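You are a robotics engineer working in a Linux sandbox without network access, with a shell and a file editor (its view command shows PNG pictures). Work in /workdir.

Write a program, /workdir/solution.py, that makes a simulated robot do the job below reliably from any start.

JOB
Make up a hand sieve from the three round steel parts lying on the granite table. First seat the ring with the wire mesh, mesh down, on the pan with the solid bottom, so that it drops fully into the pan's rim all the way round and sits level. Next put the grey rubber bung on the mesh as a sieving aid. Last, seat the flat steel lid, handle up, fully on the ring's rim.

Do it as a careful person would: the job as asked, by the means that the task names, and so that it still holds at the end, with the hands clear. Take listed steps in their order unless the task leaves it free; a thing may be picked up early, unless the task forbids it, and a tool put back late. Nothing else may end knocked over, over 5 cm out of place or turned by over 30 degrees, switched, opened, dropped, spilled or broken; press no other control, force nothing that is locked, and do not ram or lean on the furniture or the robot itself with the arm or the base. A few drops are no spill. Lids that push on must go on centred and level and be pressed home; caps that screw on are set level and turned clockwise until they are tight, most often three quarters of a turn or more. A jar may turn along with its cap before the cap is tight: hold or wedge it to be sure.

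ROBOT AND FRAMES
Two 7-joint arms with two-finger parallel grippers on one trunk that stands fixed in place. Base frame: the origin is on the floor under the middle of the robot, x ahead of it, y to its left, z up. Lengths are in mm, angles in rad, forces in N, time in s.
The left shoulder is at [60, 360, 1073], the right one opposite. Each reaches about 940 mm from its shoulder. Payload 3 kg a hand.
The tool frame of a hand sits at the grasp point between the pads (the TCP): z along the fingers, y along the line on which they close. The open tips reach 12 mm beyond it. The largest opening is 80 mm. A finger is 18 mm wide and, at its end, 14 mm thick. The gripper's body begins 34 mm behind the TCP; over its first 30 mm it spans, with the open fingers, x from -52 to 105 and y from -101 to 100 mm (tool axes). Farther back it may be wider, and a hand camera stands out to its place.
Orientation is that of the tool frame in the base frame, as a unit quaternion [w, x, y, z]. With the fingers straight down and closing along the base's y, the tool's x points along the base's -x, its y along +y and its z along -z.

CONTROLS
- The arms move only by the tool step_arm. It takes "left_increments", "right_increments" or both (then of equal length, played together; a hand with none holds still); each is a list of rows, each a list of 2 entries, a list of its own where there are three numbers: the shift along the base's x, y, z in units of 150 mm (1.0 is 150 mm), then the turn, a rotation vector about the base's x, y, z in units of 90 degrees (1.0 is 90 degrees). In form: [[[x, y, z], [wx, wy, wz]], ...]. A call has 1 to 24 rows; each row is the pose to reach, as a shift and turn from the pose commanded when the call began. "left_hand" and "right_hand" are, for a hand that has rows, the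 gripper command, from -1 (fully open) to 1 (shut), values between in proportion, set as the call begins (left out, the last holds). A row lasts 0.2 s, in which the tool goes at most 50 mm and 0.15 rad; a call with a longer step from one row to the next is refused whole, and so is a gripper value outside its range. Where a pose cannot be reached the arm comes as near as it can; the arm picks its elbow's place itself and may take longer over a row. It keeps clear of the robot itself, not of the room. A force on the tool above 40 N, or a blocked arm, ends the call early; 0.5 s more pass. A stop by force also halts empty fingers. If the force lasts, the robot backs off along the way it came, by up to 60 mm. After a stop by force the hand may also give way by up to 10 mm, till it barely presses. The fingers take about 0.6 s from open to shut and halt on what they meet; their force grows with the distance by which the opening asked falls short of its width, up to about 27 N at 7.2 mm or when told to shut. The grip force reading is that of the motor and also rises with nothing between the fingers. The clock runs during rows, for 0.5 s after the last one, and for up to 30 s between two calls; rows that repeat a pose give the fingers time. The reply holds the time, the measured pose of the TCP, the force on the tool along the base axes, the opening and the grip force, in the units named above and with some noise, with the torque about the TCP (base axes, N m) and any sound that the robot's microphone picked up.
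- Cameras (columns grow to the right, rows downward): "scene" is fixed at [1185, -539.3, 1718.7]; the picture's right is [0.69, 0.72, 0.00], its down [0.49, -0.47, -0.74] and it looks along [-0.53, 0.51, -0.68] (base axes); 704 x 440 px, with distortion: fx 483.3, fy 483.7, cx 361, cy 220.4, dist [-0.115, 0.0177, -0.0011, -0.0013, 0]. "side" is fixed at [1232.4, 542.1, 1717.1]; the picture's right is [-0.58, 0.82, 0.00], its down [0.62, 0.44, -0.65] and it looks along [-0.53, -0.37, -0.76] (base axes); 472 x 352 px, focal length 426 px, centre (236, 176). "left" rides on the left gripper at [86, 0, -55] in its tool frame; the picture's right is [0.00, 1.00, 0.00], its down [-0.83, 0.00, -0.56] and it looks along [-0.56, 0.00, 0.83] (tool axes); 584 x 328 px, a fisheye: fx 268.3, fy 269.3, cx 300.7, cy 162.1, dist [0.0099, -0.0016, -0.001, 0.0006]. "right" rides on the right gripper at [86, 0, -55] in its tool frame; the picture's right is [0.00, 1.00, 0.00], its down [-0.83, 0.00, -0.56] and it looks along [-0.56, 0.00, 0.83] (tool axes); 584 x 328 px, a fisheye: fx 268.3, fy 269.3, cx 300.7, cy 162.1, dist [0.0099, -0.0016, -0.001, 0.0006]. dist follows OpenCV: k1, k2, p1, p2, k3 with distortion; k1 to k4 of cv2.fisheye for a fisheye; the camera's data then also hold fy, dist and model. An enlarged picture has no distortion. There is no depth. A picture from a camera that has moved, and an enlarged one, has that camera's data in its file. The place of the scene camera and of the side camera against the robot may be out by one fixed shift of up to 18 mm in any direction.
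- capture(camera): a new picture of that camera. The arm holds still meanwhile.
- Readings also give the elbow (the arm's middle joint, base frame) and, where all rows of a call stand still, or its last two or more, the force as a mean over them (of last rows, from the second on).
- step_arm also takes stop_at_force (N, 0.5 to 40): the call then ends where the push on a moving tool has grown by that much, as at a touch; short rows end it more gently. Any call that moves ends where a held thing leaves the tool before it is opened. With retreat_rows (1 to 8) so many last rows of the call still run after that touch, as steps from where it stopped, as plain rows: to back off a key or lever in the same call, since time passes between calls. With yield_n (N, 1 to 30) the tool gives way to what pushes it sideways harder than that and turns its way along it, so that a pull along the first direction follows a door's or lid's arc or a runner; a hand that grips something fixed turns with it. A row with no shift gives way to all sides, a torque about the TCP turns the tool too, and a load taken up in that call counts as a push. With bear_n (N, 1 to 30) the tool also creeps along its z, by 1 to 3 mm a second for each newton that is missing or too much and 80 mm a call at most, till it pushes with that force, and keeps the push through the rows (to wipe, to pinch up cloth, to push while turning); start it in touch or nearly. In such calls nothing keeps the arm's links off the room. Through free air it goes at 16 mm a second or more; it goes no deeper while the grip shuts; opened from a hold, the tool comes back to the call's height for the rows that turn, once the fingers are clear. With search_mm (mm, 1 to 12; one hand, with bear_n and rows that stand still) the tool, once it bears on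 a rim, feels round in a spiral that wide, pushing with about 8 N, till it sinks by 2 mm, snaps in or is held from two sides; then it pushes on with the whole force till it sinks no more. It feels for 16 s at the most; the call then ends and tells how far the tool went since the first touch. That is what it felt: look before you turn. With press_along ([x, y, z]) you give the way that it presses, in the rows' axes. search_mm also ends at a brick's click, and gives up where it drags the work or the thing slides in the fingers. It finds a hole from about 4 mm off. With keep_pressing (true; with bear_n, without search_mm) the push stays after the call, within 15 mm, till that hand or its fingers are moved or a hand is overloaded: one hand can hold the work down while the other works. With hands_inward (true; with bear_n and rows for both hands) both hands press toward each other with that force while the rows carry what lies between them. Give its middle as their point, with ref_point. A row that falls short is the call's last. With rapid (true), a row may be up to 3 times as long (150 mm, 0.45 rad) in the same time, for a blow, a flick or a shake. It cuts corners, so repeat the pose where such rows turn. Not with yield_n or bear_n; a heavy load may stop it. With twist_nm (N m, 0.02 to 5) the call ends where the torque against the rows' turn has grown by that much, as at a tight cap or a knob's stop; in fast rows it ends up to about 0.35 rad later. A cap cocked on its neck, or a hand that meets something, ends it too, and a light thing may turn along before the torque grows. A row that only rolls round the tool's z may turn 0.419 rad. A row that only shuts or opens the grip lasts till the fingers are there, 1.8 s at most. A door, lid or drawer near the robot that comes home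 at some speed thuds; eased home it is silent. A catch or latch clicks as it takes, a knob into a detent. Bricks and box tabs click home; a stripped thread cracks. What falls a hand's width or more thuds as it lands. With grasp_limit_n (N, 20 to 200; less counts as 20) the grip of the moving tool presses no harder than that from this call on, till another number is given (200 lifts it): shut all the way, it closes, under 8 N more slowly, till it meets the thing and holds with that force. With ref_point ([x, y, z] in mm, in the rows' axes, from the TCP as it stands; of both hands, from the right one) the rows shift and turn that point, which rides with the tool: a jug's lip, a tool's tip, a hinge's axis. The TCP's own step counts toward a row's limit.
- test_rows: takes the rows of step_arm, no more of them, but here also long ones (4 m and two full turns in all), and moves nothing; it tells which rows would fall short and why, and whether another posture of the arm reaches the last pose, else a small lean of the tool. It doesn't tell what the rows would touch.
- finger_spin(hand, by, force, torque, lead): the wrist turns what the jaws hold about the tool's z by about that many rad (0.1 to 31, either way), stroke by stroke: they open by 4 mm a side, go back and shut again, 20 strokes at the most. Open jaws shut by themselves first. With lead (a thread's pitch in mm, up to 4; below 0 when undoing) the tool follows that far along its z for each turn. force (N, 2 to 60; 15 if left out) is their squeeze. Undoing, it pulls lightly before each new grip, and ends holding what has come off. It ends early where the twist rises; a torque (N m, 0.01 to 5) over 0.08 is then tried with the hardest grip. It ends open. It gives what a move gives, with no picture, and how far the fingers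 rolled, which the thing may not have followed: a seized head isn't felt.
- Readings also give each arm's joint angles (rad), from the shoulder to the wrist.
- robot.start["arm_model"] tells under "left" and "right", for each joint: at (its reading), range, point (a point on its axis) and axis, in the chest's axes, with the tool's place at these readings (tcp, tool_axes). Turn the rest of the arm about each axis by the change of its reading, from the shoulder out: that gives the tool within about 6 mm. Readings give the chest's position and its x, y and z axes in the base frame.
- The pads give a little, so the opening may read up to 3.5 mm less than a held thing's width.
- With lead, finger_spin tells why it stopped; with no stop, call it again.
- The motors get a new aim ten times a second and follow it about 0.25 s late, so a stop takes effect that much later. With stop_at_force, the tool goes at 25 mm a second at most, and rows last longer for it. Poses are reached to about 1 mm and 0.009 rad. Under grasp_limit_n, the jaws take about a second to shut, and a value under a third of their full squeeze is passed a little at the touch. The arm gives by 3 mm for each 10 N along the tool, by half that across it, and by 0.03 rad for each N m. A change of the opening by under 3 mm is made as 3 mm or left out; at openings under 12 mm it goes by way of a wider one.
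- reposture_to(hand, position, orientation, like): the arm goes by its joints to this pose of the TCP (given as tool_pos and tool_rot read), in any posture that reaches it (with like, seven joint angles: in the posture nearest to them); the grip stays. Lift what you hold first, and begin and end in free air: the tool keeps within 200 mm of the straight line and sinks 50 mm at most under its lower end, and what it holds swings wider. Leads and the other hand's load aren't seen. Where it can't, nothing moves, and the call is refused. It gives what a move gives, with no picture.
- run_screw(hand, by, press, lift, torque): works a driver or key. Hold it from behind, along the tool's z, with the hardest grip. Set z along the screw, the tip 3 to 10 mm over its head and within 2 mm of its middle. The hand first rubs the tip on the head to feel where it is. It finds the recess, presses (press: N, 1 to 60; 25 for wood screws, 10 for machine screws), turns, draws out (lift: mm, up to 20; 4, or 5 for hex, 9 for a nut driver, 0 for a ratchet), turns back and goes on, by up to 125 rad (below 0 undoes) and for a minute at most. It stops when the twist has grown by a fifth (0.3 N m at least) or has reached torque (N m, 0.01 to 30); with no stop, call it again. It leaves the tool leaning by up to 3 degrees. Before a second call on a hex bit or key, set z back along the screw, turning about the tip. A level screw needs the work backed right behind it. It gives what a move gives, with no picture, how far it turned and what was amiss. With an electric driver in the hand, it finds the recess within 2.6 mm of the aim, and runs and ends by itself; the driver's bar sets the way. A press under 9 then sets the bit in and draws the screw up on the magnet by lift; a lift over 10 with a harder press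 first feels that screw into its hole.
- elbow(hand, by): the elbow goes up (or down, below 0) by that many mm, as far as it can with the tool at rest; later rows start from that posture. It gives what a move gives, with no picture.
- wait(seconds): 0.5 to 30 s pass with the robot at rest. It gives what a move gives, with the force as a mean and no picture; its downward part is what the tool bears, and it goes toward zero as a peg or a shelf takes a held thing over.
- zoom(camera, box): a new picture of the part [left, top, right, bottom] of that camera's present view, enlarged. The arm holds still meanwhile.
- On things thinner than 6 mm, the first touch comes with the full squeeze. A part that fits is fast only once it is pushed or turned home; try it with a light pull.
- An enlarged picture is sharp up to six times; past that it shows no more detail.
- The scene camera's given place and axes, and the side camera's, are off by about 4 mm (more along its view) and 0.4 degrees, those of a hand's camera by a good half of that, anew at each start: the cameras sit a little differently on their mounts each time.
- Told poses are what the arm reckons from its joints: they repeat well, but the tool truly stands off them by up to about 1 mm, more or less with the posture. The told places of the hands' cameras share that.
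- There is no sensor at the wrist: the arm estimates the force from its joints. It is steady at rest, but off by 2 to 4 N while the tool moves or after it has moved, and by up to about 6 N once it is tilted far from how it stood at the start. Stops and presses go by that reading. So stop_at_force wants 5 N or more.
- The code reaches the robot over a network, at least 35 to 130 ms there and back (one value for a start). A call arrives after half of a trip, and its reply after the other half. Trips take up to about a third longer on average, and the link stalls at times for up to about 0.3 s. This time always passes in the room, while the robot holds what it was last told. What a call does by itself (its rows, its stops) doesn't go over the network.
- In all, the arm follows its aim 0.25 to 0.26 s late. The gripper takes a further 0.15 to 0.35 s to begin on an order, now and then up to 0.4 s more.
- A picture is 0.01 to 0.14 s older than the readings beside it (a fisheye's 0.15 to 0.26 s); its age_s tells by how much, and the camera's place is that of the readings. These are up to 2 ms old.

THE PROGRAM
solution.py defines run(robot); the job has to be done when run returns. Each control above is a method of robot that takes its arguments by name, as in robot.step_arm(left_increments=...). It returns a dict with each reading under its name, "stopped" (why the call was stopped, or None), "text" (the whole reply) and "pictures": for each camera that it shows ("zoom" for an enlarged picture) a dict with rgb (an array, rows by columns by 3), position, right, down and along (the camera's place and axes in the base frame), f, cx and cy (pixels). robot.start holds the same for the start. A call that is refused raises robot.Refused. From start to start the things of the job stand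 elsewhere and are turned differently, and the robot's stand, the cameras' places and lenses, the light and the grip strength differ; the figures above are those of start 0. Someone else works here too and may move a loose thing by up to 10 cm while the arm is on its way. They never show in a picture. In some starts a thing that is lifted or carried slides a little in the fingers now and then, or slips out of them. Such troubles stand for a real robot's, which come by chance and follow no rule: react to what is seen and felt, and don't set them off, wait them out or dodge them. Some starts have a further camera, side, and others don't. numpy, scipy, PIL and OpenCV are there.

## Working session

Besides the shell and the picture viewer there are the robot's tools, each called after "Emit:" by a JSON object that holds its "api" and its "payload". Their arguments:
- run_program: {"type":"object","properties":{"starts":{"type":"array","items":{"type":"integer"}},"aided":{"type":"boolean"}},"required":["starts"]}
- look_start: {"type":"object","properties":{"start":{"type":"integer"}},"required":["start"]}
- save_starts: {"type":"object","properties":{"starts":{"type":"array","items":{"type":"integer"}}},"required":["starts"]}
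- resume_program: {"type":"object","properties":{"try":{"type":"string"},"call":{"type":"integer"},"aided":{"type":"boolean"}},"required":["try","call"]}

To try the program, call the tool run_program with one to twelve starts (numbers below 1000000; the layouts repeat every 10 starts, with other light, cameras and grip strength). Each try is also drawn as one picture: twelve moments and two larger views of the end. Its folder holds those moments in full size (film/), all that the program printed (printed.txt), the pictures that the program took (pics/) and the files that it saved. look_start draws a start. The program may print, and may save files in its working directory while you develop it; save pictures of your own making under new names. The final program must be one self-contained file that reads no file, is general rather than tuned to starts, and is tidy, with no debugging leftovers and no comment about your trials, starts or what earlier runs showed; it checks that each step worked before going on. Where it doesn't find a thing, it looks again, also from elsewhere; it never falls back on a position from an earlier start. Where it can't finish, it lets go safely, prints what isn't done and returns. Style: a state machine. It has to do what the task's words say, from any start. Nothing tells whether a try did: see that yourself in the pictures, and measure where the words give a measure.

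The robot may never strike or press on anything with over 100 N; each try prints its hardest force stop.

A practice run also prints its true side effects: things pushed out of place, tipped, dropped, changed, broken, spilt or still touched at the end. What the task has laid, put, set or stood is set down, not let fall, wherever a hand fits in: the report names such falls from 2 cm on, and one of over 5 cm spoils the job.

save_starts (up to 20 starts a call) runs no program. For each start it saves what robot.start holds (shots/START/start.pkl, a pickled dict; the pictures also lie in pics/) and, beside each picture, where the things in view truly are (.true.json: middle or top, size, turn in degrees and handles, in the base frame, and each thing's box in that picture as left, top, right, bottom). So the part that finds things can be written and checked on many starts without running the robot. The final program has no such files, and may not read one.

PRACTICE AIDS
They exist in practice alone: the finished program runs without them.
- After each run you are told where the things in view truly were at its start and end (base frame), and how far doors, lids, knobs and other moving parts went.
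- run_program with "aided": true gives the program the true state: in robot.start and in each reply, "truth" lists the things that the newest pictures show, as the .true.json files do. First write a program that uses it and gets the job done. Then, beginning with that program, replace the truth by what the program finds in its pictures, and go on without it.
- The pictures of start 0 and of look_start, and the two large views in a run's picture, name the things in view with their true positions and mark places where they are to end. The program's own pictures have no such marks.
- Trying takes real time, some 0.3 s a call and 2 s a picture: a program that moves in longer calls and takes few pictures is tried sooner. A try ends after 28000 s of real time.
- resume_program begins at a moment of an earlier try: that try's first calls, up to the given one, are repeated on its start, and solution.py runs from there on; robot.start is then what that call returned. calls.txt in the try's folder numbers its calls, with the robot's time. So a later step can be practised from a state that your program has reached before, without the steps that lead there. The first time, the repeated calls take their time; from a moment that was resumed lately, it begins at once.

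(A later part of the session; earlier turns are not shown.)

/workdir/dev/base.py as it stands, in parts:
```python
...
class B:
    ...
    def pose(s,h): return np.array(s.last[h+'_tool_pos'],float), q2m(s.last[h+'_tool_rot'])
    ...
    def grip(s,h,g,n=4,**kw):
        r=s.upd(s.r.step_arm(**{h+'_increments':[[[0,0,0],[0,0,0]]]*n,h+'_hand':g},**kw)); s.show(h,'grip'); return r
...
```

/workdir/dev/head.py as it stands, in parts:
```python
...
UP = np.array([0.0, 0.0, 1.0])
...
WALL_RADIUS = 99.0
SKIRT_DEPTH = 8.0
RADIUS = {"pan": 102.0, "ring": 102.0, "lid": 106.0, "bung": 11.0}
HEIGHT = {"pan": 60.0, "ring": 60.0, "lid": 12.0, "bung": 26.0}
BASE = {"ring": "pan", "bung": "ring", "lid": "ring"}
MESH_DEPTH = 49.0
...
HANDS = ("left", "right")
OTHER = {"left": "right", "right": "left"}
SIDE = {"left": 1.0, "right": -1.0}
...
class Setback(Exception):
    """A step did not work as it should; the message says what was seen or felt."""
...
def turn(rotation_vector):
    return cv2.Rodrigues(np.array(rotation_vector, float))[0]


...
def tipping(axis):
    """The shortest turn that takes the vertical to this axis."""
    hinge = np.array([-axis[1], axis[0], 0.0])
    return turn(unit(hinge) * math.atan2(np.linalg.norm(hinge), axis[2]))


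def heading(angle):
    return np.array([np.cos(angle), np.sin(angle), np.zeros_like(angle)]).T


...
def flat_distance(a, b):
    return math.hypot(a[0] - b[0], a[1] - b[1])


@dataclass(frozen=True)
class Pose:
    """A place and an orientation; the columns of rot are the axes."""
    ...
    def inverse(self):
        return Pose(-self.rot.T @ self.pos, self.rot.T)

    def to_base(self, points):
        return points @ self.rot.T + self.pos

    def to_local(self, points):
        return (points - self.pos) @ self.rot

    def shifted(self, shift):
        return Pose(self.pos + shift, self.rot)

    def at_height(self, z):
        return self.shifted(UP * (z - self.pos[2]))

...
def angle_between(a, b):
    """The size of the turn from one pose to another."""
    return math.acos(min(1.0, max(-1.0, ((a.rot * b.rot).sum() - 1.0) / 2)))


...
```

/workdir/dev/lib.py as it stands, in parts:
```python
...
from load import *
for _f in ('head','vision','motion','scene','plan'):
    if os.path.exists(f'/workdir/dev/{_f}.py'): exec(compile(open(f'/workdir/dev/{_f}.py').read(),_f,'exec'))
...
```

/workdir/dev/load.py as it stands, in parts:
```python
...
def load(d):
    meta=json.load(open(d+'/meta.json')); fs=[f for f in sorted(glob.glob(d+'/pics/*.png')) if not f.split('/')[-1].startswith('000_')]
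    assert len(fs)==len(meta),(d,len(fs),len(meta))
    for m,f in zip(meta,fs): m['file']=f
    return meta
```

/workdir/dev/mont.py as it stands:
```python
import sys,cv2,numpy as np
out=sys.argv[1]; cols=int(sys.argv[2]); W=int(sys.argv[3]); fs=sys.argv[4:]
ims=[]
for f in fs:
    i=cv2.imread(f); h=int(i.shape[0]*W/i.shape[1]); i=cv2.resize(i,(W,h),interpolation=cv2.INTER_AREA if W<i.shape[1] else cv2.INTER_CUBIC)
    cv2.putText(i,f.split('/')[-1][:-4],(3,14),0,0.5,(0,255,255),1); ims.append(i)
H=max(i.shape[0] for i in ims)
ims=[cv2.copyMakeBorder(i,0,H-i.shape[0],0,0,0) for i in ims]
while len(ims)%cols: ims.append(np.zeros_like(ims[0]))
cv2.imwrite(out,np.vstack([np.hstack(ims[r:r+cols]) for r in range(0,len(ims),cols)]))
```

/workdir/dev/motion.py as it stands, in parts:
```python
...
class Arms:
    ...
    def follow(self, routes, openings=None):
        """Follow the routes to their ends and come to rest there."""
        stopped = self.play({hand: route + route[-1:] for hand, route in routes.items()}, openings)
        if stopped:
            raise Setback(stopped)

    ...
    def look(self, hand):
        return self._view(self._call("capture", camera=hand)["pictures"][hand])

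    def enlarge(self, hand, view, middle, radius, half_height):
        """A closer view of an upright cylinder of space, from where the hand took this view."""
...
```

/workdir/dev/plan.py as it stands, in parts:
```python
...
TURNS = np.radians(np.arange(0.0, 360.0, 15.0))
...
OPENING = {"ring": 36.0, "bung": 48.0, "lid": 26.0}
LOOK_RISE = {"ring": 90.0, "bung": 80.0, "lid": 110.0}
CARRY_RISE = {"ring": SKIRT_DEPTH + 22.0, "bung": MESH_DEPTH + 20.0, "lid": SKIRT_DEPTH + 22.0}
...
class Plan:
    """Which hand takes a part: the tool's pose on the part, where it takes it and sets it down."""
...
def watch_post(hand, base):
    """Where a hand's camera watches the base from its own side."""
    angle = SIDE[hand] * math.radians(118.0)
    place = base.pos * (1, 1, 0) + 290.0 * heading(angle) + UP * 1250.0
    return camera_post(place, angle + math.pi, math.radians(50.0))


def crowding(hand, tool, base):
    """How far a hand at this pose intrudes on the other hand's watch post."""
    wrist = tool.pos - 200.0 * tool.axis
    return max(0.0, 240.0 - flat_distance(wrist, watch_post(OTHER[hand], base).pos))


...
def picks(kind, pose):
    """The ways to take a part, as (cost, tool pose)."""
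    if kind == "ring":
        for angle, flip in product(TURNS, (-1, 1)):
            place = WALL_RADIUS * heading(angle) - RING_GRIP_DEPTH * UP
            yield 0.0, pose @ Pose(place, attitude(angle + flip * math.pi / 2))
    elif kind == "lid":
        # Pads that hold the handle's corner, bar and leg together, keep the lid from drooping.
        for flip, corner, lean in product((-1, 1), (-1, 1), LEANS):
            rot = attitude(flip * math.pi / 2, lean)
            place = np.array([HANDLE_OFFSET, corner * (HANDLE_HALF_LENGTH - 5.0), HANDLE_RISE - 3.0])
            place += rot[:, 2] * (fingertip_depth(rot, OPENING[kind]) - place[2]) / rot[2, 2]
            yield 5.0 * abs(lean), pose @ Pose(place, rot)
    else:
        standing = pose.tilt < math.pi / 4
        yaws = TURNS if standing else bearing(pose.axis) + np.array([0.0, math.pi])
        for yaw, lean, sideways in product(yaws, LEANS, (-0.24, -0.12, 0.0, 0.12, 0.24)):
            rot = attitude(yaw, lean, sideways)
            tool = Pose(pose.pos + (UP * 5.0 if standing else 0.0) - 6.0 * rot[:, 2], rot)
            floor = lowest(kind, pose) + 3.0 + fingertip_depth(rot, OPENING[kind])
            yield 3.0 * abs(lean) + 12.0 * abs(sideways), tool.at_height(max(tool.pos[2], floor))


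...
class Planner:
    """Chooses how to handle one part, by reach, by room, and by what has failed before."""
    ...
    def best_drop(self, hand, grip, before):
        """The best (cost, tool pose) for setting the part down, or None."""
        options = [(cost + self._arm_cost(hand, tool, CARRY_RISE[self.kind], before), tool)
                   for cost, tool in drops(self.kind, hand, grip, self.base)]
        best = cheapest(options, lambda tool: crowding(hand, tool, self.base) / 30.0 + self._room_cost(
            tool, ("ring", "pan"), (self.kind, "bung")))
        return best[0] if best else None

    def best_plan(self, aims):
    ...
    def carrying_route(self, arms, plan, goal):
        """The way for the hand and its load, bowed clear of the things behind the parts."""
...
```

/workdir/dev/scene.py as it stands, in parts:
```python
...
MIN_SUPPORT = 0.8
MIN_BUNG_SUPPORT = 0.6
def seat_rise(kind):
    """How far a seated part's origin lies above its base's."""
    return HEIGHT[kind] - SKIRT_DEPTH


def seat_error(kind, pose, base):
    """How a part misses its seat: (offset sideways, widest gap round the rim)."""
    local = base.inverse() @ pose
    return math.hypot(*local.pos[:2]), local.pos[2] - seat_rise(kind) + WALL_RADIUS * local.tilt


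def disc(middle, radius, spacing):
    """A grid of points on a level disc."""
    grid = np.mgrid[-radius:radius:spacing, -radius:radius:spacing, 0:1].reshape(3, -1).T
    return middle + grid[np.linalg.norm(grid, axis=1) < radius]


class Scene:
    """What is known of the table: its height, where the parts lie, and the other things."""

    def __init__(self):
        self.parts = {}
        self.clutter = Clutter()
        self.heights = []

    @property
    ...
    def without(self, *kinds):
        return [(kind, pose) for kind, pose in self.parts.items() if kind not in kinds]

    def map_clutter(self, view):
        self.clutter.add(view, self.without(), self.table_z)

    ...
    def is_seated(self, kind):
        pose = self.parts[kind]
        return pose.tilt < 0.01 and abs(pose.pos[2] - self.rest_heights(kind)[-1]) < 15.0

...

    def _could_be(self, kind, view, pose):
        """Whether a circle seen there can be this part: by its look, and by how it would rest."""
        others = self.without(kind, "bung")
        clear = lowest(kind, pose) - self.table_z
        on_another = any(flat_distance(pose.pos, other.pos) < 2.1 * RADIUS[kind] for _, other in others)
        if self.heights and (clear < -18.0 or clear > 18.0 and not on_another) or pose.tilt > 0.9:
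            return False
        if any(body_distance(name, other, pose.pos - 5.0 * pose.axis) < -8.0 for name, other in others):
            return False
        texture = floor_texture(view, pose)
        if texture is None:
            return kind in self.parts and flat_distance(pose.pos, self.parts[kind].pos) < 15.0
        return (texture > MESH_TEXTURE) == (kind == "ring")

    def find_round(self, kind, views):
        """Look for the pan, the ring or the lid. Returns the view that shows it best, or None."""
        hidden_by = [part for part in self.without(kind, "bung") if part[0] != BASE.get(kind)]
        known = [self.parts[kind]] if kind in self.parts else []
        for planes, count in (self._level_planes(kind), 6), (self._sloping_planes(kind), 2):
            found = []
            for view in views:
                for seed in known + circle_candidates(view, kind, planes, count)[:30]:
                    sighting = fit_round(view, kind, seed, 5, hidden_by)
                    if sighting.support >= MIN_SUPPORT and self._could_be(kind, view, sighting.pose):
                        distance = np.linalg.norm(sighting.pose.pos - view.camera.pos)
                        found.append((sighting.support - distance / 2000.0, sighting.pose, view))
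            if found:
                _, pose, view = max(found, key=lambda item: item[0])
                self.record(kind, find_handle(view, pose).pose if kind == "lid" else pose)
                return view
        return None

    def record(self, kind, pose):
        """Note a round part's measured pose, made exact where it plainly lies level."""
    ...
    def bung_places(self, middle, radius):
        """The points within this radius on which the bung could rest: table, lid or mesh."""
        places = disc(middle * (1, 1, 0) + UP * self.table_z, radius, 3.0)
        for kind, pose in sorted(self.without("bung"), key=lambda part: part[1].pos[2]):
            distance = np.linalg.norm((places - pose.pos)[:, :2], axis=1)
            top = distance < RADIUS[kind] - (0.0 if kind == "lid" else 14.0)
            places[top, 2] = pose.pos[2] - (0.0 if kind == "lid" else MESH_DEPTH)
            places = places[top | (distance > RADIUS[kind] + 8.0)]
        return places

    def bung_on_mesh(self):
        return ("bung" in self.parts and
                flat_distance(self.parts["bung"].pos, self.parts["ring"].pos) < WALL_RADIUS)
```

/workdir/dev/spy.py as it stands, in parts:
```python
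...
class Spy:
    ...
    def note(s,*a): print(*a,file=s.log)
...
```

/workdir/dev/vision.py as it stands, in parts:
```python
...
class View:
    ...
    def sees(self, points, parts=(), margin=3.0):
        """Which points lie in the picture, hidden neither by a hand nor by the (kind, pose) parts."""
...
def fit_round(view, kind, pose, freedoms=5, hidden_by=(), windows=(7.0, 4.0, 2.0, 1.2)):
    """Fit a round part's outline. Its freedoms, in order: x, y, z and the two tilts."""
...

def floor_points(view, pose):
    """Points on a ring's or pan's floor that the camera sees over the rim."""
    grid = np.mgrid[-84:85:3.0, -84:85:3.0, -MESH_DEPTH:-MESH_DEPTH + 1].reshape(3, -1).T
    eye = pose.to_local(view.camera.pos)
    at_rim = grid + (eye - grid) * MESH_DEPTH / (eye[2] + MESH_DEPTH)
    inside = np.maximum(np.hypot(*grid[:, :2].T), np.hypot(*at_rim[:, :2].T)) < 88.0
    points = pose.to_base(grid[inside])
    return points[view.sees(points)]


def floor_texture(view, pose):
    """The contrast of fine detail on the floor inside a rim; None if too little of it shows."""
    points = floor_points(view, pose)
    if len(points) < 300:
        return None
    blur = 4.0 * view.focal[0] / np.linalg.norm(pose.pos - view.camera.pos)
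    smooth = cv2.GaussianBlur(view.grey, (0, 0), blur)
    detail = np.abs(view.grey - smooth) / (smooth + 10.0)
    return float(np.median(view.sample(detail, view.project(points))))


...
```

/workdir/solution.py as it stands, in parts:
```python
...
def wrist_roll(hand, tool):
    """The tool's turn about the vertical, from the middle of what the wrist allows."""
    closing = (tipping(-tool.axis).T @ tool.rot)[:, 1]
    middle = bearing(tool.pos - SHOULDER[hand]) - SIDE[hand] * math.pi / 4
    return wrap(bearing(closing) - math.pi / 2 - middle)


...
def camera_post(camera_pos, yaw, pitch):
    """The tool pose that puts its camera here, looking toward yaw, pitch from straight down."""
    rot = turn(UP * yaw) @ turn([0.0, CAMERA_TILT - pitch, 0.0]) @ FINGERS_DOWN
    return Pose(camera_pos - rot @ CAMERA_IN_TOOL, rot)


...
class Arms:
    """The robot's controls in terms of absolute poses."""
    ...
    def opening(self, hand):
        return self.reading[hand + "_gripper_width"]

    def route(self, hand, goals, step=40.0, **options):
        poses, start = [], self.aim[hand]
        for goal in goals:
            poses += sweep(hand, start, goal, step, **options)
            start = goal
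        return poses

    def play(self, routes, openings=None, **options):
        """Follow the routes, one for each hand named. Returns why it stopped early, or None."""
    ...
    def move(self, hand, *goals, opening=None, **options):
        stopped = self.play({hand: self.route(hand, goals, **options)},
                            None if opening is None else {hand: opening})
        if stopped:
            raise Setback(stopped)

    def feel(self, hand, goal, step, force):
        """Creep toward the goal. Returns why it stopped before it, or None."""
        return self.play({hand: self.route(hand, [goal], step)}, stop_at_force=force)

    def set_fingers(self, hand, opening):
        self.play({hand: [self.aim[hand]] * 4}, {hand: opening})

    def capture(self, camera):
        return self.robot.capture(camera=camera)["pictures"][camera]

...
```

```bash
cd /workdir/dev; python3 - <<'E'
v=open('vision.py').read()
i=v.index('def floor_points'); j=v.index('    if len(points) < 300')
v=v[:i]+'''def floor_texture(view, pose, hidden_by=()):
    """The contrast of fine detail on the floor inside a rim; None if too little of it shows."""
    grid, eye = disc(-UP * MESH_DEPTH, 86.0, 3.0), pose.to_local(view.camera.pos)
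    at_rim = grid + (eye - grid) * MESH_DEPTH / (eye[2] + MESH_DEPTH)
    points = pose.to_base(grid[np.hypot(*at_rim[:, :2].T) < 88.0])
    points = points[view.sees(points, hidden_by)]
'''+v[j:]
open('vision.py','w').write(v)
s=open('scene.py').read()
i=s.index('def disc('); j=s.index('class Scene')
d=s[i:j]; s=s[:i]+s[j:]
h=open('head.py').read(); h=h.replace('@dataclass(frozen=True)\nclass Pose',d+'@dataclass(frozen=True)\nclass Pose'); open('head.py','w').write(h)
s=s.replace('def _could_be(self, kind, view, pose):','def _could_be(self, kind, view, pose, hidden_by):').replace('floor_texture(view, pose)','floor_texture(view, pose, hidden_by)')
s=s.replace('''                    sighting = fit_round(view, kind, seed, 5, hidden_by)
                    if sighting.support >= MIN_SUPPORT and self._could_be(kind, view, sighting.pose):
                        distance = np.linalg.norm(sighting.pose.pos - view.camera.pos)
                        found.append((sighting.support - distance / 2000.0, sighting.pose, view))
''','''                    fit = fit_round(view, kind, seed, 3 if kind == "pan" else 5, hidden_by)
                    if fit.support >= MIN_SUPPORT and self._could_be(kind, view, fit.pose, hidden_by):
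                        distance = np.linalg.norm(fit.pose.pos - view.camera.pos)
                        found.append((fit.support - distance / 2000.0, fit.pose, view))
''')
s=s.replace('''        places = disc(middle * (1, 1, 0) + UP * self.table_z, radius, 3.0)
''','''        places = disc(middle * (1, 1, 0) + UP * self.table_z, radius, 3.0)
        places = places[np.abs(places[:, 0] - self.parts["pan"].pos[0]) < 250.0]
''')
open('scene.py','w').write(s)
p=open('plan.py').read()
p=p.replace('yield 5.0 * abs(lean), pose @ Pose(place, rot)','yield 12.0 * abs(lean), pose @ Pose(place, rot)')
open('plan.py','w').write(p)
E
cat > job.py <<'E'

# ----------------------------------------------------------------------------------- the job

STEPS = {"ring": "seat the mesh ring on the pan", "bung": "put the bung on the mesh",
         "lid": "seat the lid on the ring"}
HELD_WIDTH = {"ring": (2.0, 8.0), "bung": (12.0, 28.0), "lid": (1.5, 7.0)}
TRAVEL_HEIGHT = 250.0
MAX_SETBACKS = 10
MAX_VISITS = 10

# Where the left camera looks over the table from: x, y, yaw and pitch. The right one mirrors it.
SURVEY_POSTS = ((520.0, 230.0, 0.0, 0.49), (600.0, 420.0, -0.4, 0.35),
                (680.0, 190.0, 0.0, 0.15), (450.0, 330.0, 0.2, 0.5))


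class State(Enum):
    """The states of the job, each named after the method of Job that carries it out."""
    SURVEY = "survey"
    APPROACH = "approach"
    GRASP = "grasp"
    SIGHT = "sight"
    ALIGN = "align"
    SEAT = "seat"
    PLACE = "place"
    RELEASE = "release"
    VERIFY = "verify"
    RECOVER = "recover"
    END = "end"


def survey_post(hand, x, y, yaw, pitch):
    return camera_post(np.array([x, SIDE[hand] * y, 1250.0]), SIDE[hand] * yaw, pitch)


class Job:
    """The state machine. Each state's method does its work and returns the next state."""

    def __init__(self, robot):
        self.arms, self.scene = Arms(robot), Scene()
        self.todo = list(STEPS)
        self.setbacks, self.visits, self.failed = 0, [], []
        self.plan = None
        self.load = None         # the held part's pose in the tool frame
        self.watch_view = None   # the other hand's plain view from its watch post
        self.base_seen = None    # the base's pose as measured from there

    @property
    def kind(self):
        return self.todo[0]

    @property
    def base(self):
        return self.scene.parts[BASE[self.kind]]

    def run(self):
        state = State.SURVEY
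        while state is not State.END:
            self.visits.append(state)
            try:
                if self.visits.count(state) > MAX_VISITS:
                    raise Setback("repeated corrections did not settle it")
                state = getattr(self, state.value)()
            except Setback as setback:
                print(f"Setback with the {self.kind} ({state.value}): {setback}")
                state = State.RECOVER
        print("Not done: " + "; ".join(STEPS[kind] for kind in self.todo) if self.todo
              else "The hand sieve is made up.")

    # ---- states

    def survey(self):
        """Look over the table, from further posts if need be, for the part at hand and its base."""
        scene = self.scene
        for index in range(len(SURVEY_POSTS)):
            post = SURVEY_POSTS[(index + self.setbacks // 2) % len(SURVEY_POSTS)]
            self.travel({hand: survey_post(hand, *post) for hand in HANDS}, 80.0)
            views = {hand: self.arms.look(hand) for hand in HANDS}
            for kind in sorted(("ring", "pan", "lid"), key=lambda kind: kind != self.kind):
                scene.find_round(kind, views.values())
            if "pan" not in scene.parts or "ring" not in scene.parts:
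                continue
            if "ring" not in self.todo and not scene.is_seated("ring"):
                self.todo.insert(0, "ring")
            if "bung" in self.todo:
                self.find_bung(views, scene.parts["pan"].pos, 600.0)
                if self.kind == "bung" and scene.bung_on_mesh():
                    self.todo.remove("bung")
            for view in views.values():
                scene.map_clutter(view)
            if self.kind in scene.parts:
                return State.APPROACH
        raise Setback("it is nowhere to be seen, or its base isn't")

    def approach(self):
        """Hover over the part and look at it closely. If that changes the plan, hover anew."""
        if self.kind not in self.scene.parts:
            return State.SURVEY
        planner = Planner(self.scene, self.kind, self.failed)
        rough = planner.best_plan(self.arms.aim)
        hand, watcher = rough.hand, OTHER[rough.hand]
        post = (watch_post(watcher, self.base) if crowding(hand, rough.pick, self.base) < 40.0
                else survey_post(watcher, *SURVEY_POSTS[-1]).shifted((-50.0, SIDE[watcher] * 120.0, 0.0)))
        hover = rough.pick.shifted(UP * LOOK_RISE[self.kind])
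        self.travel({hand: hover, watcher: post}, OPENING[self.kind])
        view = self.arms.look(hand)
        if not (self.find_bung({hand: view}, self.scene.parts["bung"].pos, 130.0) if self.kind == "bung"
                else self.scene.find_round(self.kind, [view])):
            raise Setback("it is no longer where it was seen")
        self.scene.map_clutter(view)
        self.plan = planner.best_plan(self.arms.aim)
        settled = (self.plan.hand == hand and flat_distance(self.plan.pick.pos, hover.pos) < 45.0
                   and angle_between(self.plan.pick, hover) < 0.45)
        return State.GRASP if settled else State.APPROACH

    def grasp(self):
        """Feel down to the part, shut the fingers on it, and lift it to carrying height."""
        arms, kind, hand, pick = self.arms, self.kind, self.plan.hand, self.plan.pick
        arms.move(hand, pick.at_height(arms.aim[hand].pos[2] - 20.0), pick.shifted(UP * 45.0), step=25.0)
        if arms.feel(hand, pick.shifted(UP * 6.0), 5.0, 10.0):
            raise Setback("the hand met something on its way down")
        # The fingertips rest on the lid, so that the pads take the handle as deep as they can.
        arms.feel(hand, pick.shifted(-UP * (7.0 if kind == "lid" else 0.0)), 1.2, 6.0)
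        arms.set_fingers(hand, 0.0)
        self.load = self.plan.grip.inverse()
        self.check_hold()
        slope = 0.0 if kind == "bung" else RADIUS[kind] * math.sin(self.scene.parts[kind].tilt)
        rise = self.plan.drop.to_base(self.load.pos)[2] + CARRY_RISE[kind] - self.held().pos[2]
        arms.move(hand, arms.aim[hand].shifted(UP * max(rise + slope, 20.0)), step=15.0)
        self.check_hold()
        return State.SIGHT

    def sight(self):
        """Hold the part beside its base while the other hand measures the base, then bring it over."""
        arms, scene, kind, hand = self.arms, self.scene, self.kind, self.plan.hand
        planner, watcher, expected = Planner(scene, kind, self.failed), OTHER[hand], self.base
        beside = (RADIUS["pan"] + RADIUS[kind] + 20.0) * heading(SIDE[hand] * math.radians(97.0))
        over = self.plan.drop.shifted(UP * CARRY_RISE[kind])
        middle = expected.pos + beside - over.to_base(self.load.pos)
        arms.follow({hand: planner.carrying_route(arms, self.plan, over.shifted(middle * (1, 1, 0)))})
        self.check_hold()
        self.travel({watcher: watch_post(watcher, expected)})
        scene.parts[kind] = self.held()
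        self.watch_view = arms.look(watcher)
        if not scene.find_round(BASE[kind], [self.watch_view]):
            raise Setback(f"the {BASE[kind]} is no longer where it was seen")
        drop = planner.best_drop(hand, self.plan.grip, arms.aim[hand])
        if drop is None:
            raise Setback(f"the {BASE[kind]} is out of reach with this grip")
        self.plan = Plan(hand, self.plan.grip, self.plan.pick, drop[1])
        if flat_distance(self.base.pos, expected.pos) > 25.0:
            return State.SIGHT
        if kind != "bung":
            fit = fit_round(self.watch(), BASE[kind], self.base, 5, [(kind, self.held())])
            if fit.support < MIN_SUPPORT or fit.pose.tilt > 0.03:
                raise Setback(f"the {BASE[kind]}'s rim does not show whole and level")
            self.base_seen = fit.pose
        arms.follow({hand: planner.carrying_route(arms, self.plan, drop[1].shifted(UP * CARRY_RISE[kind]))})
        self.check_hold()
        return State.PLACE if kind == "bung" else State.ALIGN

    def align(self):
        """Measure the held part against the rim below, and correct the hand's pose for it."""
        arms, kind, hand = self.arms, self.kind, self.plan.hand
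        part = self.measure(self.held())
        self.load = arms.aim[hand].inverse() @ part
        if self.base_seen is None:
            arms.move(hand, arms.aim[hand].at_height(self.plan.drop.pos[2] + CARRY_RISE[kind]))
            return State.SIGHT
        if angle_between(self.seat_pose(0.0), self.plan.drop) > 0.4:
            raise Setback("it hangs askew in the fingers")
        offset, gap = seat_error(kind, part, self.base_seen)
        tilt = (self.base_seen.inverse() @ part).tilt
        if offset < 1.5 and tilt < 0.015 and gap < SKIRT_DEPTH + 10.0:
            return State.SEAT
        rise = SKIRT_DEPTH + 5.0 if offset < 10.0 and tilt < 0.04 else CARRY_RISE[kind]
        arms.move(hand, self.seat_pose(rise), step=12.0, pivot=self.load.pos)
        self.check_hold()
        return State.ALIGN

    def seat(self):
        """Lower the part until it bears. If it then rides on the rim, lift it off for another go."""
        arms, hand = self.arms, self.plan.hand
        arms.move(hand, self.seat_pose(SKIRT_DEPTH + 3.0))
        arms.feel(hand, self.seat_pose(-5.0), 1.5, 7.0)
        part = self.measure(self.held())
        self.load = arms.aim[hand].inverse() @ part
        if self.base_seen is not None and self.sits(part, 5.0):
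            return State.RELEASE
        self.check_hold()
        arms.move(hand, arms.aim[hand].shifted(UP * (SKIRT_DEPTH + 10.0)), step=10.0)
        return State.ALIGN

    def place(self):
        """Lower the bung until it stands on the mesh."""
        arms, hand, drop = self.arms, self.plan.hand, self.plan.drop
        arms.move(hand, drop.shifted(UP * 30.0), step=15.0)
        arms.feel(hand, drop.shifted(UP * 6.0), 4.0, 8.0) or arms.feel(hand, drop.shifted(-UP * 8.0), 1.5, 6.0)
        if arms.aim[hand].pos[2] > drop.pos[2] + 15.0:
            raise Setback("the hand met something on its way down")
        return State.RELEASE

    def release(self):
        hand = self.plan.hand
        self.scene.parts[self.kind] = self.held()
        self.let_go()
        self.travel({hand: watch_post(hand, self.base)})
        return State.VERIFY

    def verify(self):
        """With the hands clear, see that the part lies as it should."""
        scene, kind = self.scene, self.kind
        if kind == "bung":
            views = {hand: self.arms.look(hand) for hand in HANDS}
            if not (self.find_bung(views, self.base.pos, WALL_RADIUS) and scene.bung_on_mesh()):
                raise Setback("it does not show on the mesh")
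        else:
            part = self.measure(scene.parts[kind])
            if self.base_seen is None or not self.sits(part, 3.5):
                raise Setback("it does not sit fully in the rim")
            scene.record(kind, part)
        self.todo.pop(0)
        self.visits, self.failed, self.plan = [], [], None
        return State.APPROACH if self.todo else State.END

    def recover(self):
        """Set down what is still held, get the hands clear, and start over unless it is hopeless."""
        self.setbacks += 1
        self.visits = []
        if self.plan:
            self.failed.append(self.arms.aim[self.plan.hand])
        for action in self.carry_back, self.set_down, self.let_go:
            try:
                if self.load is not None:
                    action()
            except Setback as setback:
                print(f"While letting go of the {self.kind}: {setback}")
        self.scene.parts.pop(self.kind, None)
        self.plan = self.load = None
        if self.setbacks < MAX_SETBACKS:
            return State.SURVEY
        for hand in HANDS:
            self.arms.play({hand: self.way_to(hand, survey_post(hand, *SURVEY_POSTS[0]))})
        return State.END

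    # ---- helpers

    def way_to(self, hand, goal):
        """An empty hand's route: up, across above everything on the table, and down."""
        start, height = self.arms.aim[hand], self.scene.table_z + TRAVEL_HEIGHT
        goals = [pose.at_height(height) for pose in (start, goal) if pose.pos[2] < height]
        return self.arms.route(hand, goals + [goal])

    def travel(self, goals, opening=None):
        goals = {hand: goal for hand, goal in goals.items()
                 if opening or np.linalg.norm(goal.pos - self.arms.aim[hand].pos) > 20.0}
        if goals:
            self.arms.follow({hand: self.way_to(hand, goal) for hand, goal in goals.items()},
                             opening and dict.fromkeys(goals, opening))

    def find_bung(self, views, middle, radius):
        """Search the views for the bung, and confirm the likeliest places in enlarged ones."""
        scene, hidden_by = self.scene, self.scene.without("bung")
        places = scene.bung_places(middle, radius)
        for lying in False, True:
            found = [(sighting, hand) for hand, view in views.items()
                     for sighting in bung_candidates(view, places, lying, hidden_by)]
            for sighting, hand in sorted(found, key=lambda item: -item[0].support)[:3]:
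                close = self.arms.enlarge(hand, views[hand], sighting.pose.pos, 50.0, 20.0)
                nearby = scene.bung_places(sighting.pose.pos, 15.0)
                fits = [fit for either in (False, True)
                        for fit in bung_candidates(close, nearby, either, hidden_by, count=1)]
                best = max(fits, key=lambda fit: fit.support, default=None)
                if best and best.support >= MIN_BUNG_SUPPORT:
                    scene.parts["bung"] = best.pose
                    return True
        return False

    def held(self):
        return self.arms.aim[self.plan.hand] @ self.load

    def holds(self):
        narrowest, widest = HELD_WIDTH[self.kind]
        return narrowest <= self.arms.opening(self.plan.hand) <= widest

    def check_hold(self):
        if not self.holds():
            raise Setback(f"the fingers stand {self.arms.opening(self.plan.hand):.1f} mm apart, not on it")

    def watch(self):
        """The other hand's enlarged view of the base and the space above it."""
        middle = self.base.pos + UP * (HEIGHT[self.kind] - 25.0) / 2
        return self.arms.enlarge(OTHER[self.plan.hand], self.watch_view, middle, 120.0,
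                                 (HEIGHT[self.kind] + 105.0) / 2)

    def measure(self, expected):
        """The part's pose as seen from the watch post. Also keeps track of the base, or loses it."""
        view, kind, pivot = self.watch(), self.kind, self.plan.grip.pos
        best = fit_round(view, kind, expected)
        if best.support < 0.9:
            for tilt, angle in product((0.06, 0.14, 0.24), TURNS[::2]):
                rot = turn(tilt * heading(angle))
                fit = fit_round(view, kind, expected @ Pose(pivot - rot @ pivot, rot))
                best = max(best, fit, key=lambda sighting: sighting.support)
        if best.support < MIN_SUPPORT:
            raise Setback("it does not show where it should be")
        if self.base_seen is not None:
            base = fit_round(view, BASE[kind], self.base_seen, 2, [(kind, best.pose)])
            if base.support < 0.7:
                self.base_seen = None
            elif flat_distance(base.pose.pos, self.base_seen.pos) > 1.0:
                self.base_seen = base.pose
        return best.pose

    def sits(self, part, allowed_gap):
        offset, gap = seat_error(self.kind, part, self.base_seen)
        return offset < 5.0 and gap < allowed_gap

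    def seat_pose(self, rise):
        """The tool's pose that holds the part level and centred, this far above its seat."""
        part, base = self.held(), self.base_seen
        rot = tipping(base.axis) @ tipping(part.axis).T @ part.rot
        return Pose(base.to_base(UP * (seat_rise(self.kind) + rise)), rot) @ self.load.inverse()

    def carry_back(self):
        """Bring a part that is still held back over the place that it was taken from."""
        arms, hand, pick = self.arms, self.plan.hand, self.plan.pick
        if self.holds() and arms.aim[hand].pos[2] > pick.pos[2] + 5.0:
            height = max(self.plan.drop.pos[2], pick.pos[2]) + CARRY_RISE[self.kind]
            arms.move(hand, arms.aim[hand].at_height(height), step=15.0)
            planner = Planner(self.scene, self.kind, [])
            arms.follow({hand: planner.carrying_route(arms, self.plan, pick.at_height(height))})

    def set_down(self):
        hand = self.plan.hand
        if self.holds():
            self.arms.feel(hand, self.arms.aim[hand].at_height(self.plan.pick.pos[2] - 5.0), 4.0, 7.0)

    def let_go(self):
        hand = self.plan.hand
        self.arms.set_fingers(hand, OPENING[self.kind])
        self.load = None
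        self.arms.move(hand, self.arms.aim[hand].shifted(UP * 60.0), step=15.0)


def run(robot):
    Job(robot).run()
E
cat > devtail.py <<'E'

# ---- development wrapper
def _fmt(p):
    a=p.axis; return f"({p.pos[0]:.1f},{p.pos[1]:.1f},{p.pos[2]:.1f}|{math.degrees(a[0]):.1f},{math.degrees(a[1]):.1f})"
def run(robot):
    import traceback,pickle
    spy=Spy(robot); job=Job(spy)
    def wrap_state(name):
        f=getattr(job,name)
        def g():
            spy.tag=f'{job.kind}.{name}'; spy.note('==',spy.tag)
            try: r=f()
            except Setback as e:
                spy.note('SETBACK',e)
                if spy.aided: spy.tag='setback'; spy.capture(camera='scene')
                raise
            if name in('survey','approach','sight','verify'): spy.note('   scene',f'z{job.scene.table_z:.1f}',*[k+_fmt(p) for k,p in job.scene.parts.items()])
            if name=='approach' and job.plan: spy.note('   plan',job.plan.hand,_fmt(job.plan.pick),_fmt(job.plan.drop),f'roll{math.degrees(wrist_roll(job.plan.hand,job.plan.pick)):.0f},{math.degrees(wrist_roll(job.plan.hand,job.plan.drop)):.0f}')
            return r
        setattr(job,name,g)
    spy.aided='truth' in robot.start
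    for s in State:
        if s is not State.END: wrap_state(s.value)
    m=job.measure
    def meas(e):
        p=m(e); b=job.base_seen
        spy.note('   measured',_fmt(p),'expected',_fmt(e),'base',b and _fmt(b),b and 'off%.1f gap%.1f'%seat_error(job.kind,p,b)); return p
    job.measure=meas
    global bung_candidates
    bc=bung_candidates
    def bc2(view,places,lying=False,hidden_by=(),count=4):
        r=bc(view,places,lying,hidden_by,count); spy.note('   bung','zoom' if view.fisheye is None else 'plain','lying' if lying else 'up',*[f'{s.support:.2f}{s.pose.pos.round(0).astype(int).tolist()}' for s in r[:3]]); return r
    bung_candidates=bc2
    try: job.run()
    except Exception: traceback.print_exc(); spy.note(traceback.format_exc())
    bung_candidates=bc
E
cat > build.sh <<'E'
#!/bin/sh
cd /workdir/dev
python3 - "$1" <<'P'
import sys
src='\n\n\n'.join(open(f+'.py').read().strip('\n') for f in ('head','vision','motion','scene','plan','job'))+'\n'
open('final.py','w').write(src)
if sys.argv[1]=='dev': src+=open('spy.py').read()+open('devtail.py').read()
open('../solution.py','w').write(src); compile(src,'s','exec'); print(len(src.split('\n')),'lines')
P
E
chmod +x build.sh; ./build.sh dev; sed -i "s/('head','vision','motion','scene','plan')/('head','vision','motion','scene','plan','job')/" lib.py; python3 t5.py 3 4
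```

```text
1307 lines
3 table 870.7 1.6s
   ring left [689 487 913] yaw30 tilt0 s556 r64 room238/173 -> [768 151 961] yaw-0 tilt0 s657 r61 0.0s
   bung right [ 720 -173  894] yaw45 tilt0 s599 r-16 room67/52 -> [727  30 958] yaw0 tilt9 s664 r-75 0.4s
   lid right [ 777 -373  895] yaw-86 tilt0 s630 r-130 room209/8 -> [708  19 998] yaw90 tilt0 s675 r15 0.1s
```

Emit:
{"api": "run_program", "payload": {"starts": [4], "aided": true}}

```text
start 4: the program ran to its end; ended at 526 s after 348 calls; force stops 0; side effects: none; picture: runs/009_start4/film.png
truly, at the start (base frame, mm): test sieve middle [698.0, 330.0, 900.0], turned -32.0 degrees; pan sieve rim top [695.0, -45.0, 922.0], turned -5.0 degrees; rubber bung middle [633.0, -217.0, 883.0], turned 49.0 degrees; sieve lid middle [720.0, -370.0, 886.0], turned 180.0 degrees; 850 micron sieve rim top [698.0, 330.0, 922.0], turned -116.0 degrees; receiver pan middle [695.0, -45.0, 900.0], turned 15.0 degrees; screw cap middle [888.0, -170.0, 965.0], turned -97.0 degrees; measuring cylinder middle [885.0, -290.0, 970.0], turned -86.0 degrees; sample jar middle [888.0, -170.0, 920.0], turned -97.0 degrees
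truly, at the end (base frame, mm): test sieve middle [696.0, -46.0, 952.0], turned -66.0 degrees; pan sieve rim top [695.0, -45.0, 922.0], turned -5.0 degrees; rubber bung middle [690.0, -40.0, 947.0], turned 94.0 degrees; sieve lid middle [720.0, -370.0, 886.0], turned 180.0 degrees; 850 micron sieve rim top [696.0, -46.0, 974.0], turned -150.0 degrees; screw cap middle [888.0, -170.0, 965.0], turned -97.0 degrees; receiver pan middle [695.0, -45.0, 900.0], turned 15.0 degrees; measuring cylinder middle [885.0, -290.0, 970.0], turned -86.0 degrees; centrifuge tube middle [895.0, 231.0, 934.0], turned -98.0 degrees; centrifuge tube middle [895.0, 189.0, 934.0], turned -92.0 degrees; centrifuge tube middle [895.0, 273.0, 934.0], turned -93.0 degrees; centrifuge tube middle [895.0, 147.0, 934.0], turned -87.0 degrees; sample jar middle [888.0, -170.0, 920.0], turned -97.0 degrees; tube rack middle [895.0, 210.0, 900.0], turned -90.0 degrees; measuring cylinder middle [970.0, -245.0, 970.0], turned -95.0 degrees
truly, parts that move: blue pedestal top drawer slides from 0 (shut) to 400 (open) mm: 0 at the start, 0 to 0 on the way, 0 at the end; centrifuge timer knob turns from 0 (shut) to 120 (open) degrees: 0 at the start, 0 to 0 on the way, 0 at the end; centrifuge speed knob turns from 0 (shut) to 210 (open) degrees: 0 at the start, 0 to 0 on the way, 0 at the end; centrifuge start button slides from 0 (shut) to 2 (open) mm: -0 at the start, -0 to -0 on the way, -0 at the end; blue pedestal second drawer slides from 0 (shut) to 400 (open) mm: 0 at the start, 0 to 0 on the way, 0 at the end; sieve shaker power switch turns from -7 (shut) to 7 (open) degrees: -7 at the start, -7 to -7 on the way, -7 at the end; sieve shaker timer knob turns from 0 (shut) to 240 (open) degrees: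 0 at the start, 0 to 0 on the way, 0 at the end; sieve shaker amplitude knob turns from 0 (shut) to 180 (open) degrees: 0 at the start, 0 to 0 on the way, 0 at the end
Setback with the bung (verify): it does not show on the mesh
Setback with the bung (approach): it is no longer where it was seen
Setback with the bung (approach): it is no longer where it was seen
Setback with the bung (survey): it is nowhere to be seen, or its base isn't
Setback with the bung (survey): it is nowhere to be seen, or its base isn't
Setback with the bung (approach): it is no longer where it was seen
Setback with the bung (approach): it is no longer where it was seen
Setback with the bung (survey): it is nowhere to be seen, or its base isn't
Setback with the bung (survey): it is nowhere to be seen, or its base isn't
Setback with the bung (approach): it is no longer where it was seen
Not done: put the bung on the mesh; seat the lid on the ring
```

```bash
cd /workdir; cat > dev/lg.sh <<'E'
#!/bin/sh
# compact log view
sed -E 's/ \[-?[0-9.]+, -?[0-9.]+, -?[0-9.]+, -?[0-9.]+\] F/ F/; s/, /,/g; s/ g[0-9.]+ q[-0-9.,]+//' "$@"
E
chmod +x dev/lg.sh; dev/lg.sh runs/009_start4/log.txt | cut -c1-170 | head -120
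```

```text
== ring.survey
#1 t2.2 left n8 [599.8,230.4,1186.0] F[0.3,1.2,4.3] w80.0 
#1 t2.2 right n8 [599.9,-229.6,1186.6] F[0.7,0.4,1.1] w80.0 
#2 capture left pic0 ring.survey sieve[698,330,900]t0 bung[633,-217,883]t0 lid[720,-370,886]t0 pan[695,-45,900]t0
#3 capture right pic1 ring.survey sieve[698,330,900]t0 bung[633,-217,883]t0 lid[720,-370,886]t0 pan[695,-45,900]t0
   bung plain up 0.61[881,-207,883] 0.61[632,-221,883] 0.56[872,-194,883]
   bung plain up 0.84[632,-216,883] 0.53[885,-296,883] 0.48[879,-195,883]
#4 zoom right pic2 ring.survey sieve[698,330,900]t0 bung[633,-217,883]t0 lid[720,-370,886]t0 pan[695,-45,900]t0
   bung zoom up 0.91[632,-215,883]
   bung zoom lying 0.30[629,-216,880]
   scene z870.4 ring(698.0,325.1,932.6|0.0,0.0) pan(694.5,-45.1,930.6|0.0,0.0) lid(716.0,-368.2,882.4|0.0,0.0) bung(631.5,-215.4,883.4|0.0,0.0)
== ring.approach
#5 t9.3 left n18 [672.3,421.0,1003.0] F[-0.2,2.0,1.5] w35.8 
#5 t9.3 right n18 [604.8,-214.4,1220.4] F[0.1,-0.7,0.4] w36.4 
#6 capture left pic3 ring.approach sieve[698,330,900]t0 bung[633,-217,883]t0 lid[720,-370,886]t0
   scene z870.9 ring(699.3,328.1,930.9|0.0,0.0) pan(694.5,-45.1,930.6|0.0,0.0) lid(716.0,-368.2,882.4|0.0,0.0) bung(631.5,-215.4,883.4|0.0,0.0)
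   plan left (673.7,423.7,910.9|0.0,0.0) (720.1,50.5,962.6|0.0,0.0) roll54,55
== ring.grasp
#7 t11.1 left n4 [673.7,423.9,956.0] F[-1.4,1.5,3.1] w35.8 
#8 t13.3 left n8 [673.7,424.0,917.2] F[0.2,-0.6,4.0] w35.8 
#9 t14.8 left n5 [673.9,424.1,910.9] F[0.6,-0.7,2.5] w35.8 
#10 t16.6 left n4 [674.0,424.1,910.9] F[1.6,0.0,2.9] w3.8 
#11 t19.1 left n10 [673.9,423.8,992.3] F[-0.1,-2.0,-4.4] w3.8 
== ring.sight
#12 t22.3 left n13 [693.0,272.7,992.7] F[0.0,-0.4,-3.4] w3.8 
#13 capture right pic4 ring.sight sieve[660,180,981]t0 bung[633,-217,883]t0 lid[720,-370,886]t0 pan[695,-45,900]t0
#14 zoom right pic5 ring.sight sieve[660,181,981]t0 bung[633,-217,883]t0 lid[720,-370,886]t0 pan[695,-45,900]t0
#15 t25.8 left n13 [718.1,49.8,992.5] F[1.2,0.6,-1.7] w3.8 
   scene z870.4 ring(667.2,177.2,1012.6|0.0,0.0) pan(692.8,-46.1,930.4|0.0,0.0) lid(716.0,-368.2,882.4|0.0,0.0) bung(631.5,-215.4,883.4|0.0,0.0)
== ring.align
#16 zoom right pic6 ring.align sieve[685,-42,981]t0 bung[633,-217,883]t0 lid[720,-370,886]t0 pan[695,-45,900]t0
   measured (682.5,-44.1,1010.2|0.6,-0.1) expected (692.8,-46.1,1012.4|0.0,0.0) base (691.6,-47.3,930.3|0.4,0.1) off10.1 gap28.4
#17 t26.8 left n2 [728.0,47.3,994.1] F[0.1,-1.0,-2.7] w3.8 
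== ring.align
#18 zoom right pic7 ring.align sieve[695,-45,983]t0 bung[633,-217,883]t0 lid[720,-370,886]t0 pan[695,-45,900]t0
   measured (692.1,-46.5,1012.8|0.3,0.5) expected (692.1,-47.1,1012.3|0.4,0.1) base (691.6,-47.3,930.3|0.4,0.1) off0.6 gap31.0
#19 t28.1 left n3 [727.8,46.3,977.0] F[0.2,0.0,-0.6] w3.8 
== ring.align
#20 zoom right pic8 ring.align sieve[695,-46,965]t0 bung[633,-217,883]t0 lid[720,-370,886]t0 pan[695,-45,900]t0
   measured (691.6,-48.2,994.9|0.5,-0.1) expected (692.0,-47.1,995.3|0.4,0.1) base (691.6,-47.3,930.3|0.4,0.1) off1.2 gap13.0
== ring.seat
#21 t29.1 left n2 [728.9,47.3,975.3] F[0.3,-0.8,-1.9] w3.8 
#22 t32.1 left n11 [728.4,47.7,963.1] F[-0.4,-1.1,0.7] w3.8 stopped in row 11 (left hand): the force on the tool changed by as much as was asked; the commanded pose now l
#23 zoom right pic9 ring.seat sieve[695,-45,952]t0 bung[633,-217,883]t0 lid[720,-370,886]t0 pan[695,-45,900]t0
   measured (692.5,-46.2,981.8|0.5,0.3) expected (692.2,-46.4,981.3|0.6,0.2) base (691.6,-47.3,930.3|0.4,0.1) off1.1 gap-0.1
== ring.release
#24 t33.9 left n4 [728.5,46.8,963.2] F[-0.8,-0.1,2.6] w35.8 
#25 t35.5 left n5 [728.4,46.9,1022.7] F[0.8,0.7,-1.0] w35.8 
#26 t39.8 left n19 [602.7,123.1,1220.5] F[-0.8,1.7,1.2] w35.8 
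== ring.verify
#27 zoom right pic10 ring.verify sieve[696,-46,952]t0 bung[633,-217,883]t0 lid[720,-370,886]t0 pan[695,-45,900]t0
   measured (692.6,-47.5,981.5|0.5,0.3) expected (692.5,-46.2,981.8|0.5,0.3) base (691.6,-47.3,930.3|0.4,0.1) off0.8 gap-0.5
   scene z870.0 ring(692.6,-47.5,982.0|0.0,0.0) pan(692.6,-47.5,930.0|0.0,0.0) lid(716.0,-368.2,882.4|0.0,0.0) bung(631.5,-215.4,883.4|0.0,0.0)
== bung.approach
#28 t44.2 left n16 [601.8,121.9,1220.3] F[0.7,0.6,1.3] w47.8 
#28 t44.2 right n16 [631.8,-214.9,974.1] F[-1.3,-0.2,-1.2] w48.4 
#29 capture right pic11 bung.approach sieve[696,-46,952]t0 bung[633,-217,883]t0 lid[720,-370,886]t0 pan[695,-45,900]t0
   bung plain up 0.86[631,-218,883] 0.41[582,-203,883] 0.37[679,-282,895]
#30 zoom right pic12 bung.approach sieve[696,-46,952]t0 bung[633,-217,883]t0 lid[720,-370,886]t0 pan[695,-45,900]t0
   bung zoom up 0.82[631,-217,883]
   bung zoom lying 0.45[631,-217,880]
   scene z870.0 ring(692.6,-47.5,982.0|0.0,0.0) pan(692.6,-47.5,930.0|0.0,0.0) lid(716.0,-368.2,882.4|0.0,0.0) bung(630.5,-217.1,883.0|0.0,0.0)
   plan right (630.5,-217.1,894.0|0.0,0.0) (692.6,-49.1,958.3|0.0,8.6) roll16,19
== bung.grasp
#31 t46.2 right n3 [630.1,-217.1,938.7] F[0.7,0.7,-1.2] w48.4 
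#32 t48.4 right n8 [631.0,-217.1,899.8] F[0.6,-0.1,0.7] w48.4 
#33 t49.9 right n5 [631.0,-217.3,893.6] F[-0.2,-0.3,-0.5] w48.4 
#34 t51.9 right n4 [631.0,-217.3,893.6] F[0.2,-0.7,-0.5] w16.6 
#35 t55.0 right n13 [630.8,-217.0,1027.1] F[-0.3,0.0,-1.1] w16.6 
== bung.sight
#36 t57.3 right n8 [676.6,-181.0,1027.5] F[0.2,0.1,0.1] w16.6 
#37 capture left pic13 bung.sight sieve[696,-46,952]t0 bung[677,-179,1017]t9 lid[720,-370,886]t0 pan[695,-45,900]t0
#38 t60.7 right n10 [691.7,-43.5,1027.9] F[-0.1,-1.2,-0.3] w16.6 
   scene z870.4 ring(691.1,-42.8,982.4|0.0,0.0) pan(691.1,-42.8,930.4|0.0,0.0) lid(716.0,-368.2,882.4|0.0,0.0) bung(676.4,-179.5,1016.5|-0.0,-8.6)
== bung.place
#39 t62.1 right n4 [691.5,-43.7,988.1] F[1.0,-0.3,0.5] w16.6 
#40 t63.8 right n6 [691.8,-43.8,965.2] F[1.1,-0.5,0.6] w16.6 
#41 t66.0 right n10 [691.8,-43.5,958.6] F[-0.5,-0.6,0.8] w16.6 stopped in row 8 (right hand): the force on the tool changed by as much as was asked; the commanded pose no
== bung.release
#42 t68.2 right n4 [691.8,-43.5,958.6] F[-0.5,-0.6,0.0] w47.6 
#43 t69.7 right n5 [692.0,-44.1,1018.7] F[0.4,1.6,-1.6] w47.6 
#44 t74.2 right n19 [601.3,-213.6,1220.5] F[0.4,0.7,-0.9] w47.6 
== bung.verify
#45 capture left pic14 bung.verify sieve[696,-46,952]t0 bung[690,-40,947]t0 lid[720,-370,886]t0 pan[695,-45,900]t0
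#46 capture right pic15 bung.verify sieve[696,-46,952]t0 bung[690,-40,947]t0 lid[720,-370,886]t0 pan[695,-45,900]t0
   bung plain up
   bung plain up
   bung plain lying
   bung plain lying
SETBACK it does not show on the mesh
#47 capture scene pic16 setback sieve[696,-46,952]t0 bung[690,-40,947]t0 lid[720,-370,886]t0 pan[695,-45,900]t0
== bung.recover
== bung.survey
#48 t78.2 left n16 [598.9,229.7,1185.8] F[0.1,-0.6,0.4] w79.8 
#48 t78.2 right n16 [600.3,-230.1,1186.2] F[-0.1,0.7,-0.4] w79.6 
#49 capture left pic17 bung.survey sieve[696,-46,952]t0 bung[690,-40,947]t0 lid[720,-370,886]t0 pan[695,-45,900]t0
#50 capture right pic18 bung.survey sieve[696,-46,952]t0 bung[690,-40,947]t0 lid[720,-370,886]t0 pan[695,-45,900]t0
   bung plain up 0.59[935,-271,884] 0.50[927,293,884] 0.49[946,111,884]
   bung plain up 0.51[884,-296,884] 0.48[575,-58,884] 0.48[880,-197,884]
#51 zoom left pic19 bung.survey sieve[696,-46,952]t0 bung[690,-40,947]t0 lid[720,-370,886]t0 pan[695,-45,900]t0
   bung zoom up 0.40[940,-277,884]
   bung zoom lying 0.43[937,-274,881]
#52 zoom right pic20 bung.survey sieve[696,-46,952]t0 bung[690,-40,947]t0 lid[720,-370,886]t0 pan[695,-45,900]t0
   bung zoom up 0.30[896,-299,884]
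   bung zoom lying 0.31[884,-293,881]
#53 zoom left pic21 bung.survey sieve[696,-46,952]t0 bung[690,-40,947]t0 lid[720,-370,886]t0 pan[695,-45,900]t0
   bung zoom up 0.35[934,293,884]
   bung zoom lying 0.39[940,293,881]
   bung plain lying 0.70[931,-272,881] 0.68[907,-610,881] 0.63[869,-622,881]
   bung plain lying 0.60[884,-188,881] 0.57[886,-296,881] 0.56[870,-621,881]
#54 zoom left pic22 bung.survey sieve[696,-46,952]t0 bung[690,-40,947]t0 lid[720,-370,886]t0 pan[695,-45,900]t0
   bung zoom up 0.41[940,-278,884]
   bung zoom lying 0.48[935,-272,881]
#55 zoom left pic23 bung.survey sieve[696,-46,952]t0 bung[690,-40,947]t0 lid[720,-370,886]t0 pan[695,-45,900]t0
   bung zoom up 0.37[894,-610,884]
   bung zoom lying 0.55[910,-620,881]
#56 zoom left pic24 bung.survey sieve[696,-46,952]t0 bung[690,-40,947]t0 lid[720,-370,886]t0 pan[695,-45,900]t0
   bung zoom up 0.41[882,-624,884]
   bung zoom lying 0.64[874,-634,881]
   scene z870.6 ring(694.6,-47.2,982.5|0.0,0.0) pan(693.5,-46.0,930.5|0.0,0.0) lid(716.1,-368.0,882.6|0.0,0.0) bung(874.3,-634.0,880.6|-53.8,19.6)
```

```bash
cd /workdir; ls runs/009_start4/pics | grep png | sed -n 1,40p | tr '\n' ' '; python3 dev/mont.py v/c.png 4 400 runs/009_start4/pics/{004_zoom,030_zoom,056_zoom,054_zoom,045_left,046_right,013_right,029_right}.png
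```

```text
000_left.png 000_right.png 000_scene.png 000_side.png 002_left.png 003_right.png 004_zoom.png 007_left.png 016_right.png 017_zoom.png 019_zoom.png 021_zoom.png 024_zoom.png 027_zoom.png 033_zoom.png 035_right.png 036_zoom.png 046_left.png 056_left.png 057_right.png 058_scene.png 060_left.png 061_right.png 062_zoom.png 064_zoom.png 065_zoom.png 066_zoom.png 068_zoom.png 069_zoom.png 073_right.png 074_zoom.png 075_zoom.png 076_zoom.png 077_zoom.png 078_zoom.png 079_zoom.png 080_scene.png 083_left.png 084_right.png 085_zoom.png [ WARN:0@0.022] global loadsave.cpp:275 findDecoder imread_('runs/009_start4/pics/030_zoom.png'): can't open/read file: check file path/integrity
Traceback (most recent call last):
  File "/workdir/dev/mont.py", line 5, in <module>
    i=cv2.imread(f); h=int(i.shape[0]*W/i.shape[1]); i=cv2.resize(i,(W,h),interpolation=cv2.INTER_AREA if W<i.shape[1] else cv2.INTER_CUBIC)
                           ^^^^^^^
AttributeError: 'NoneType' object has no attribute 'shape'
```

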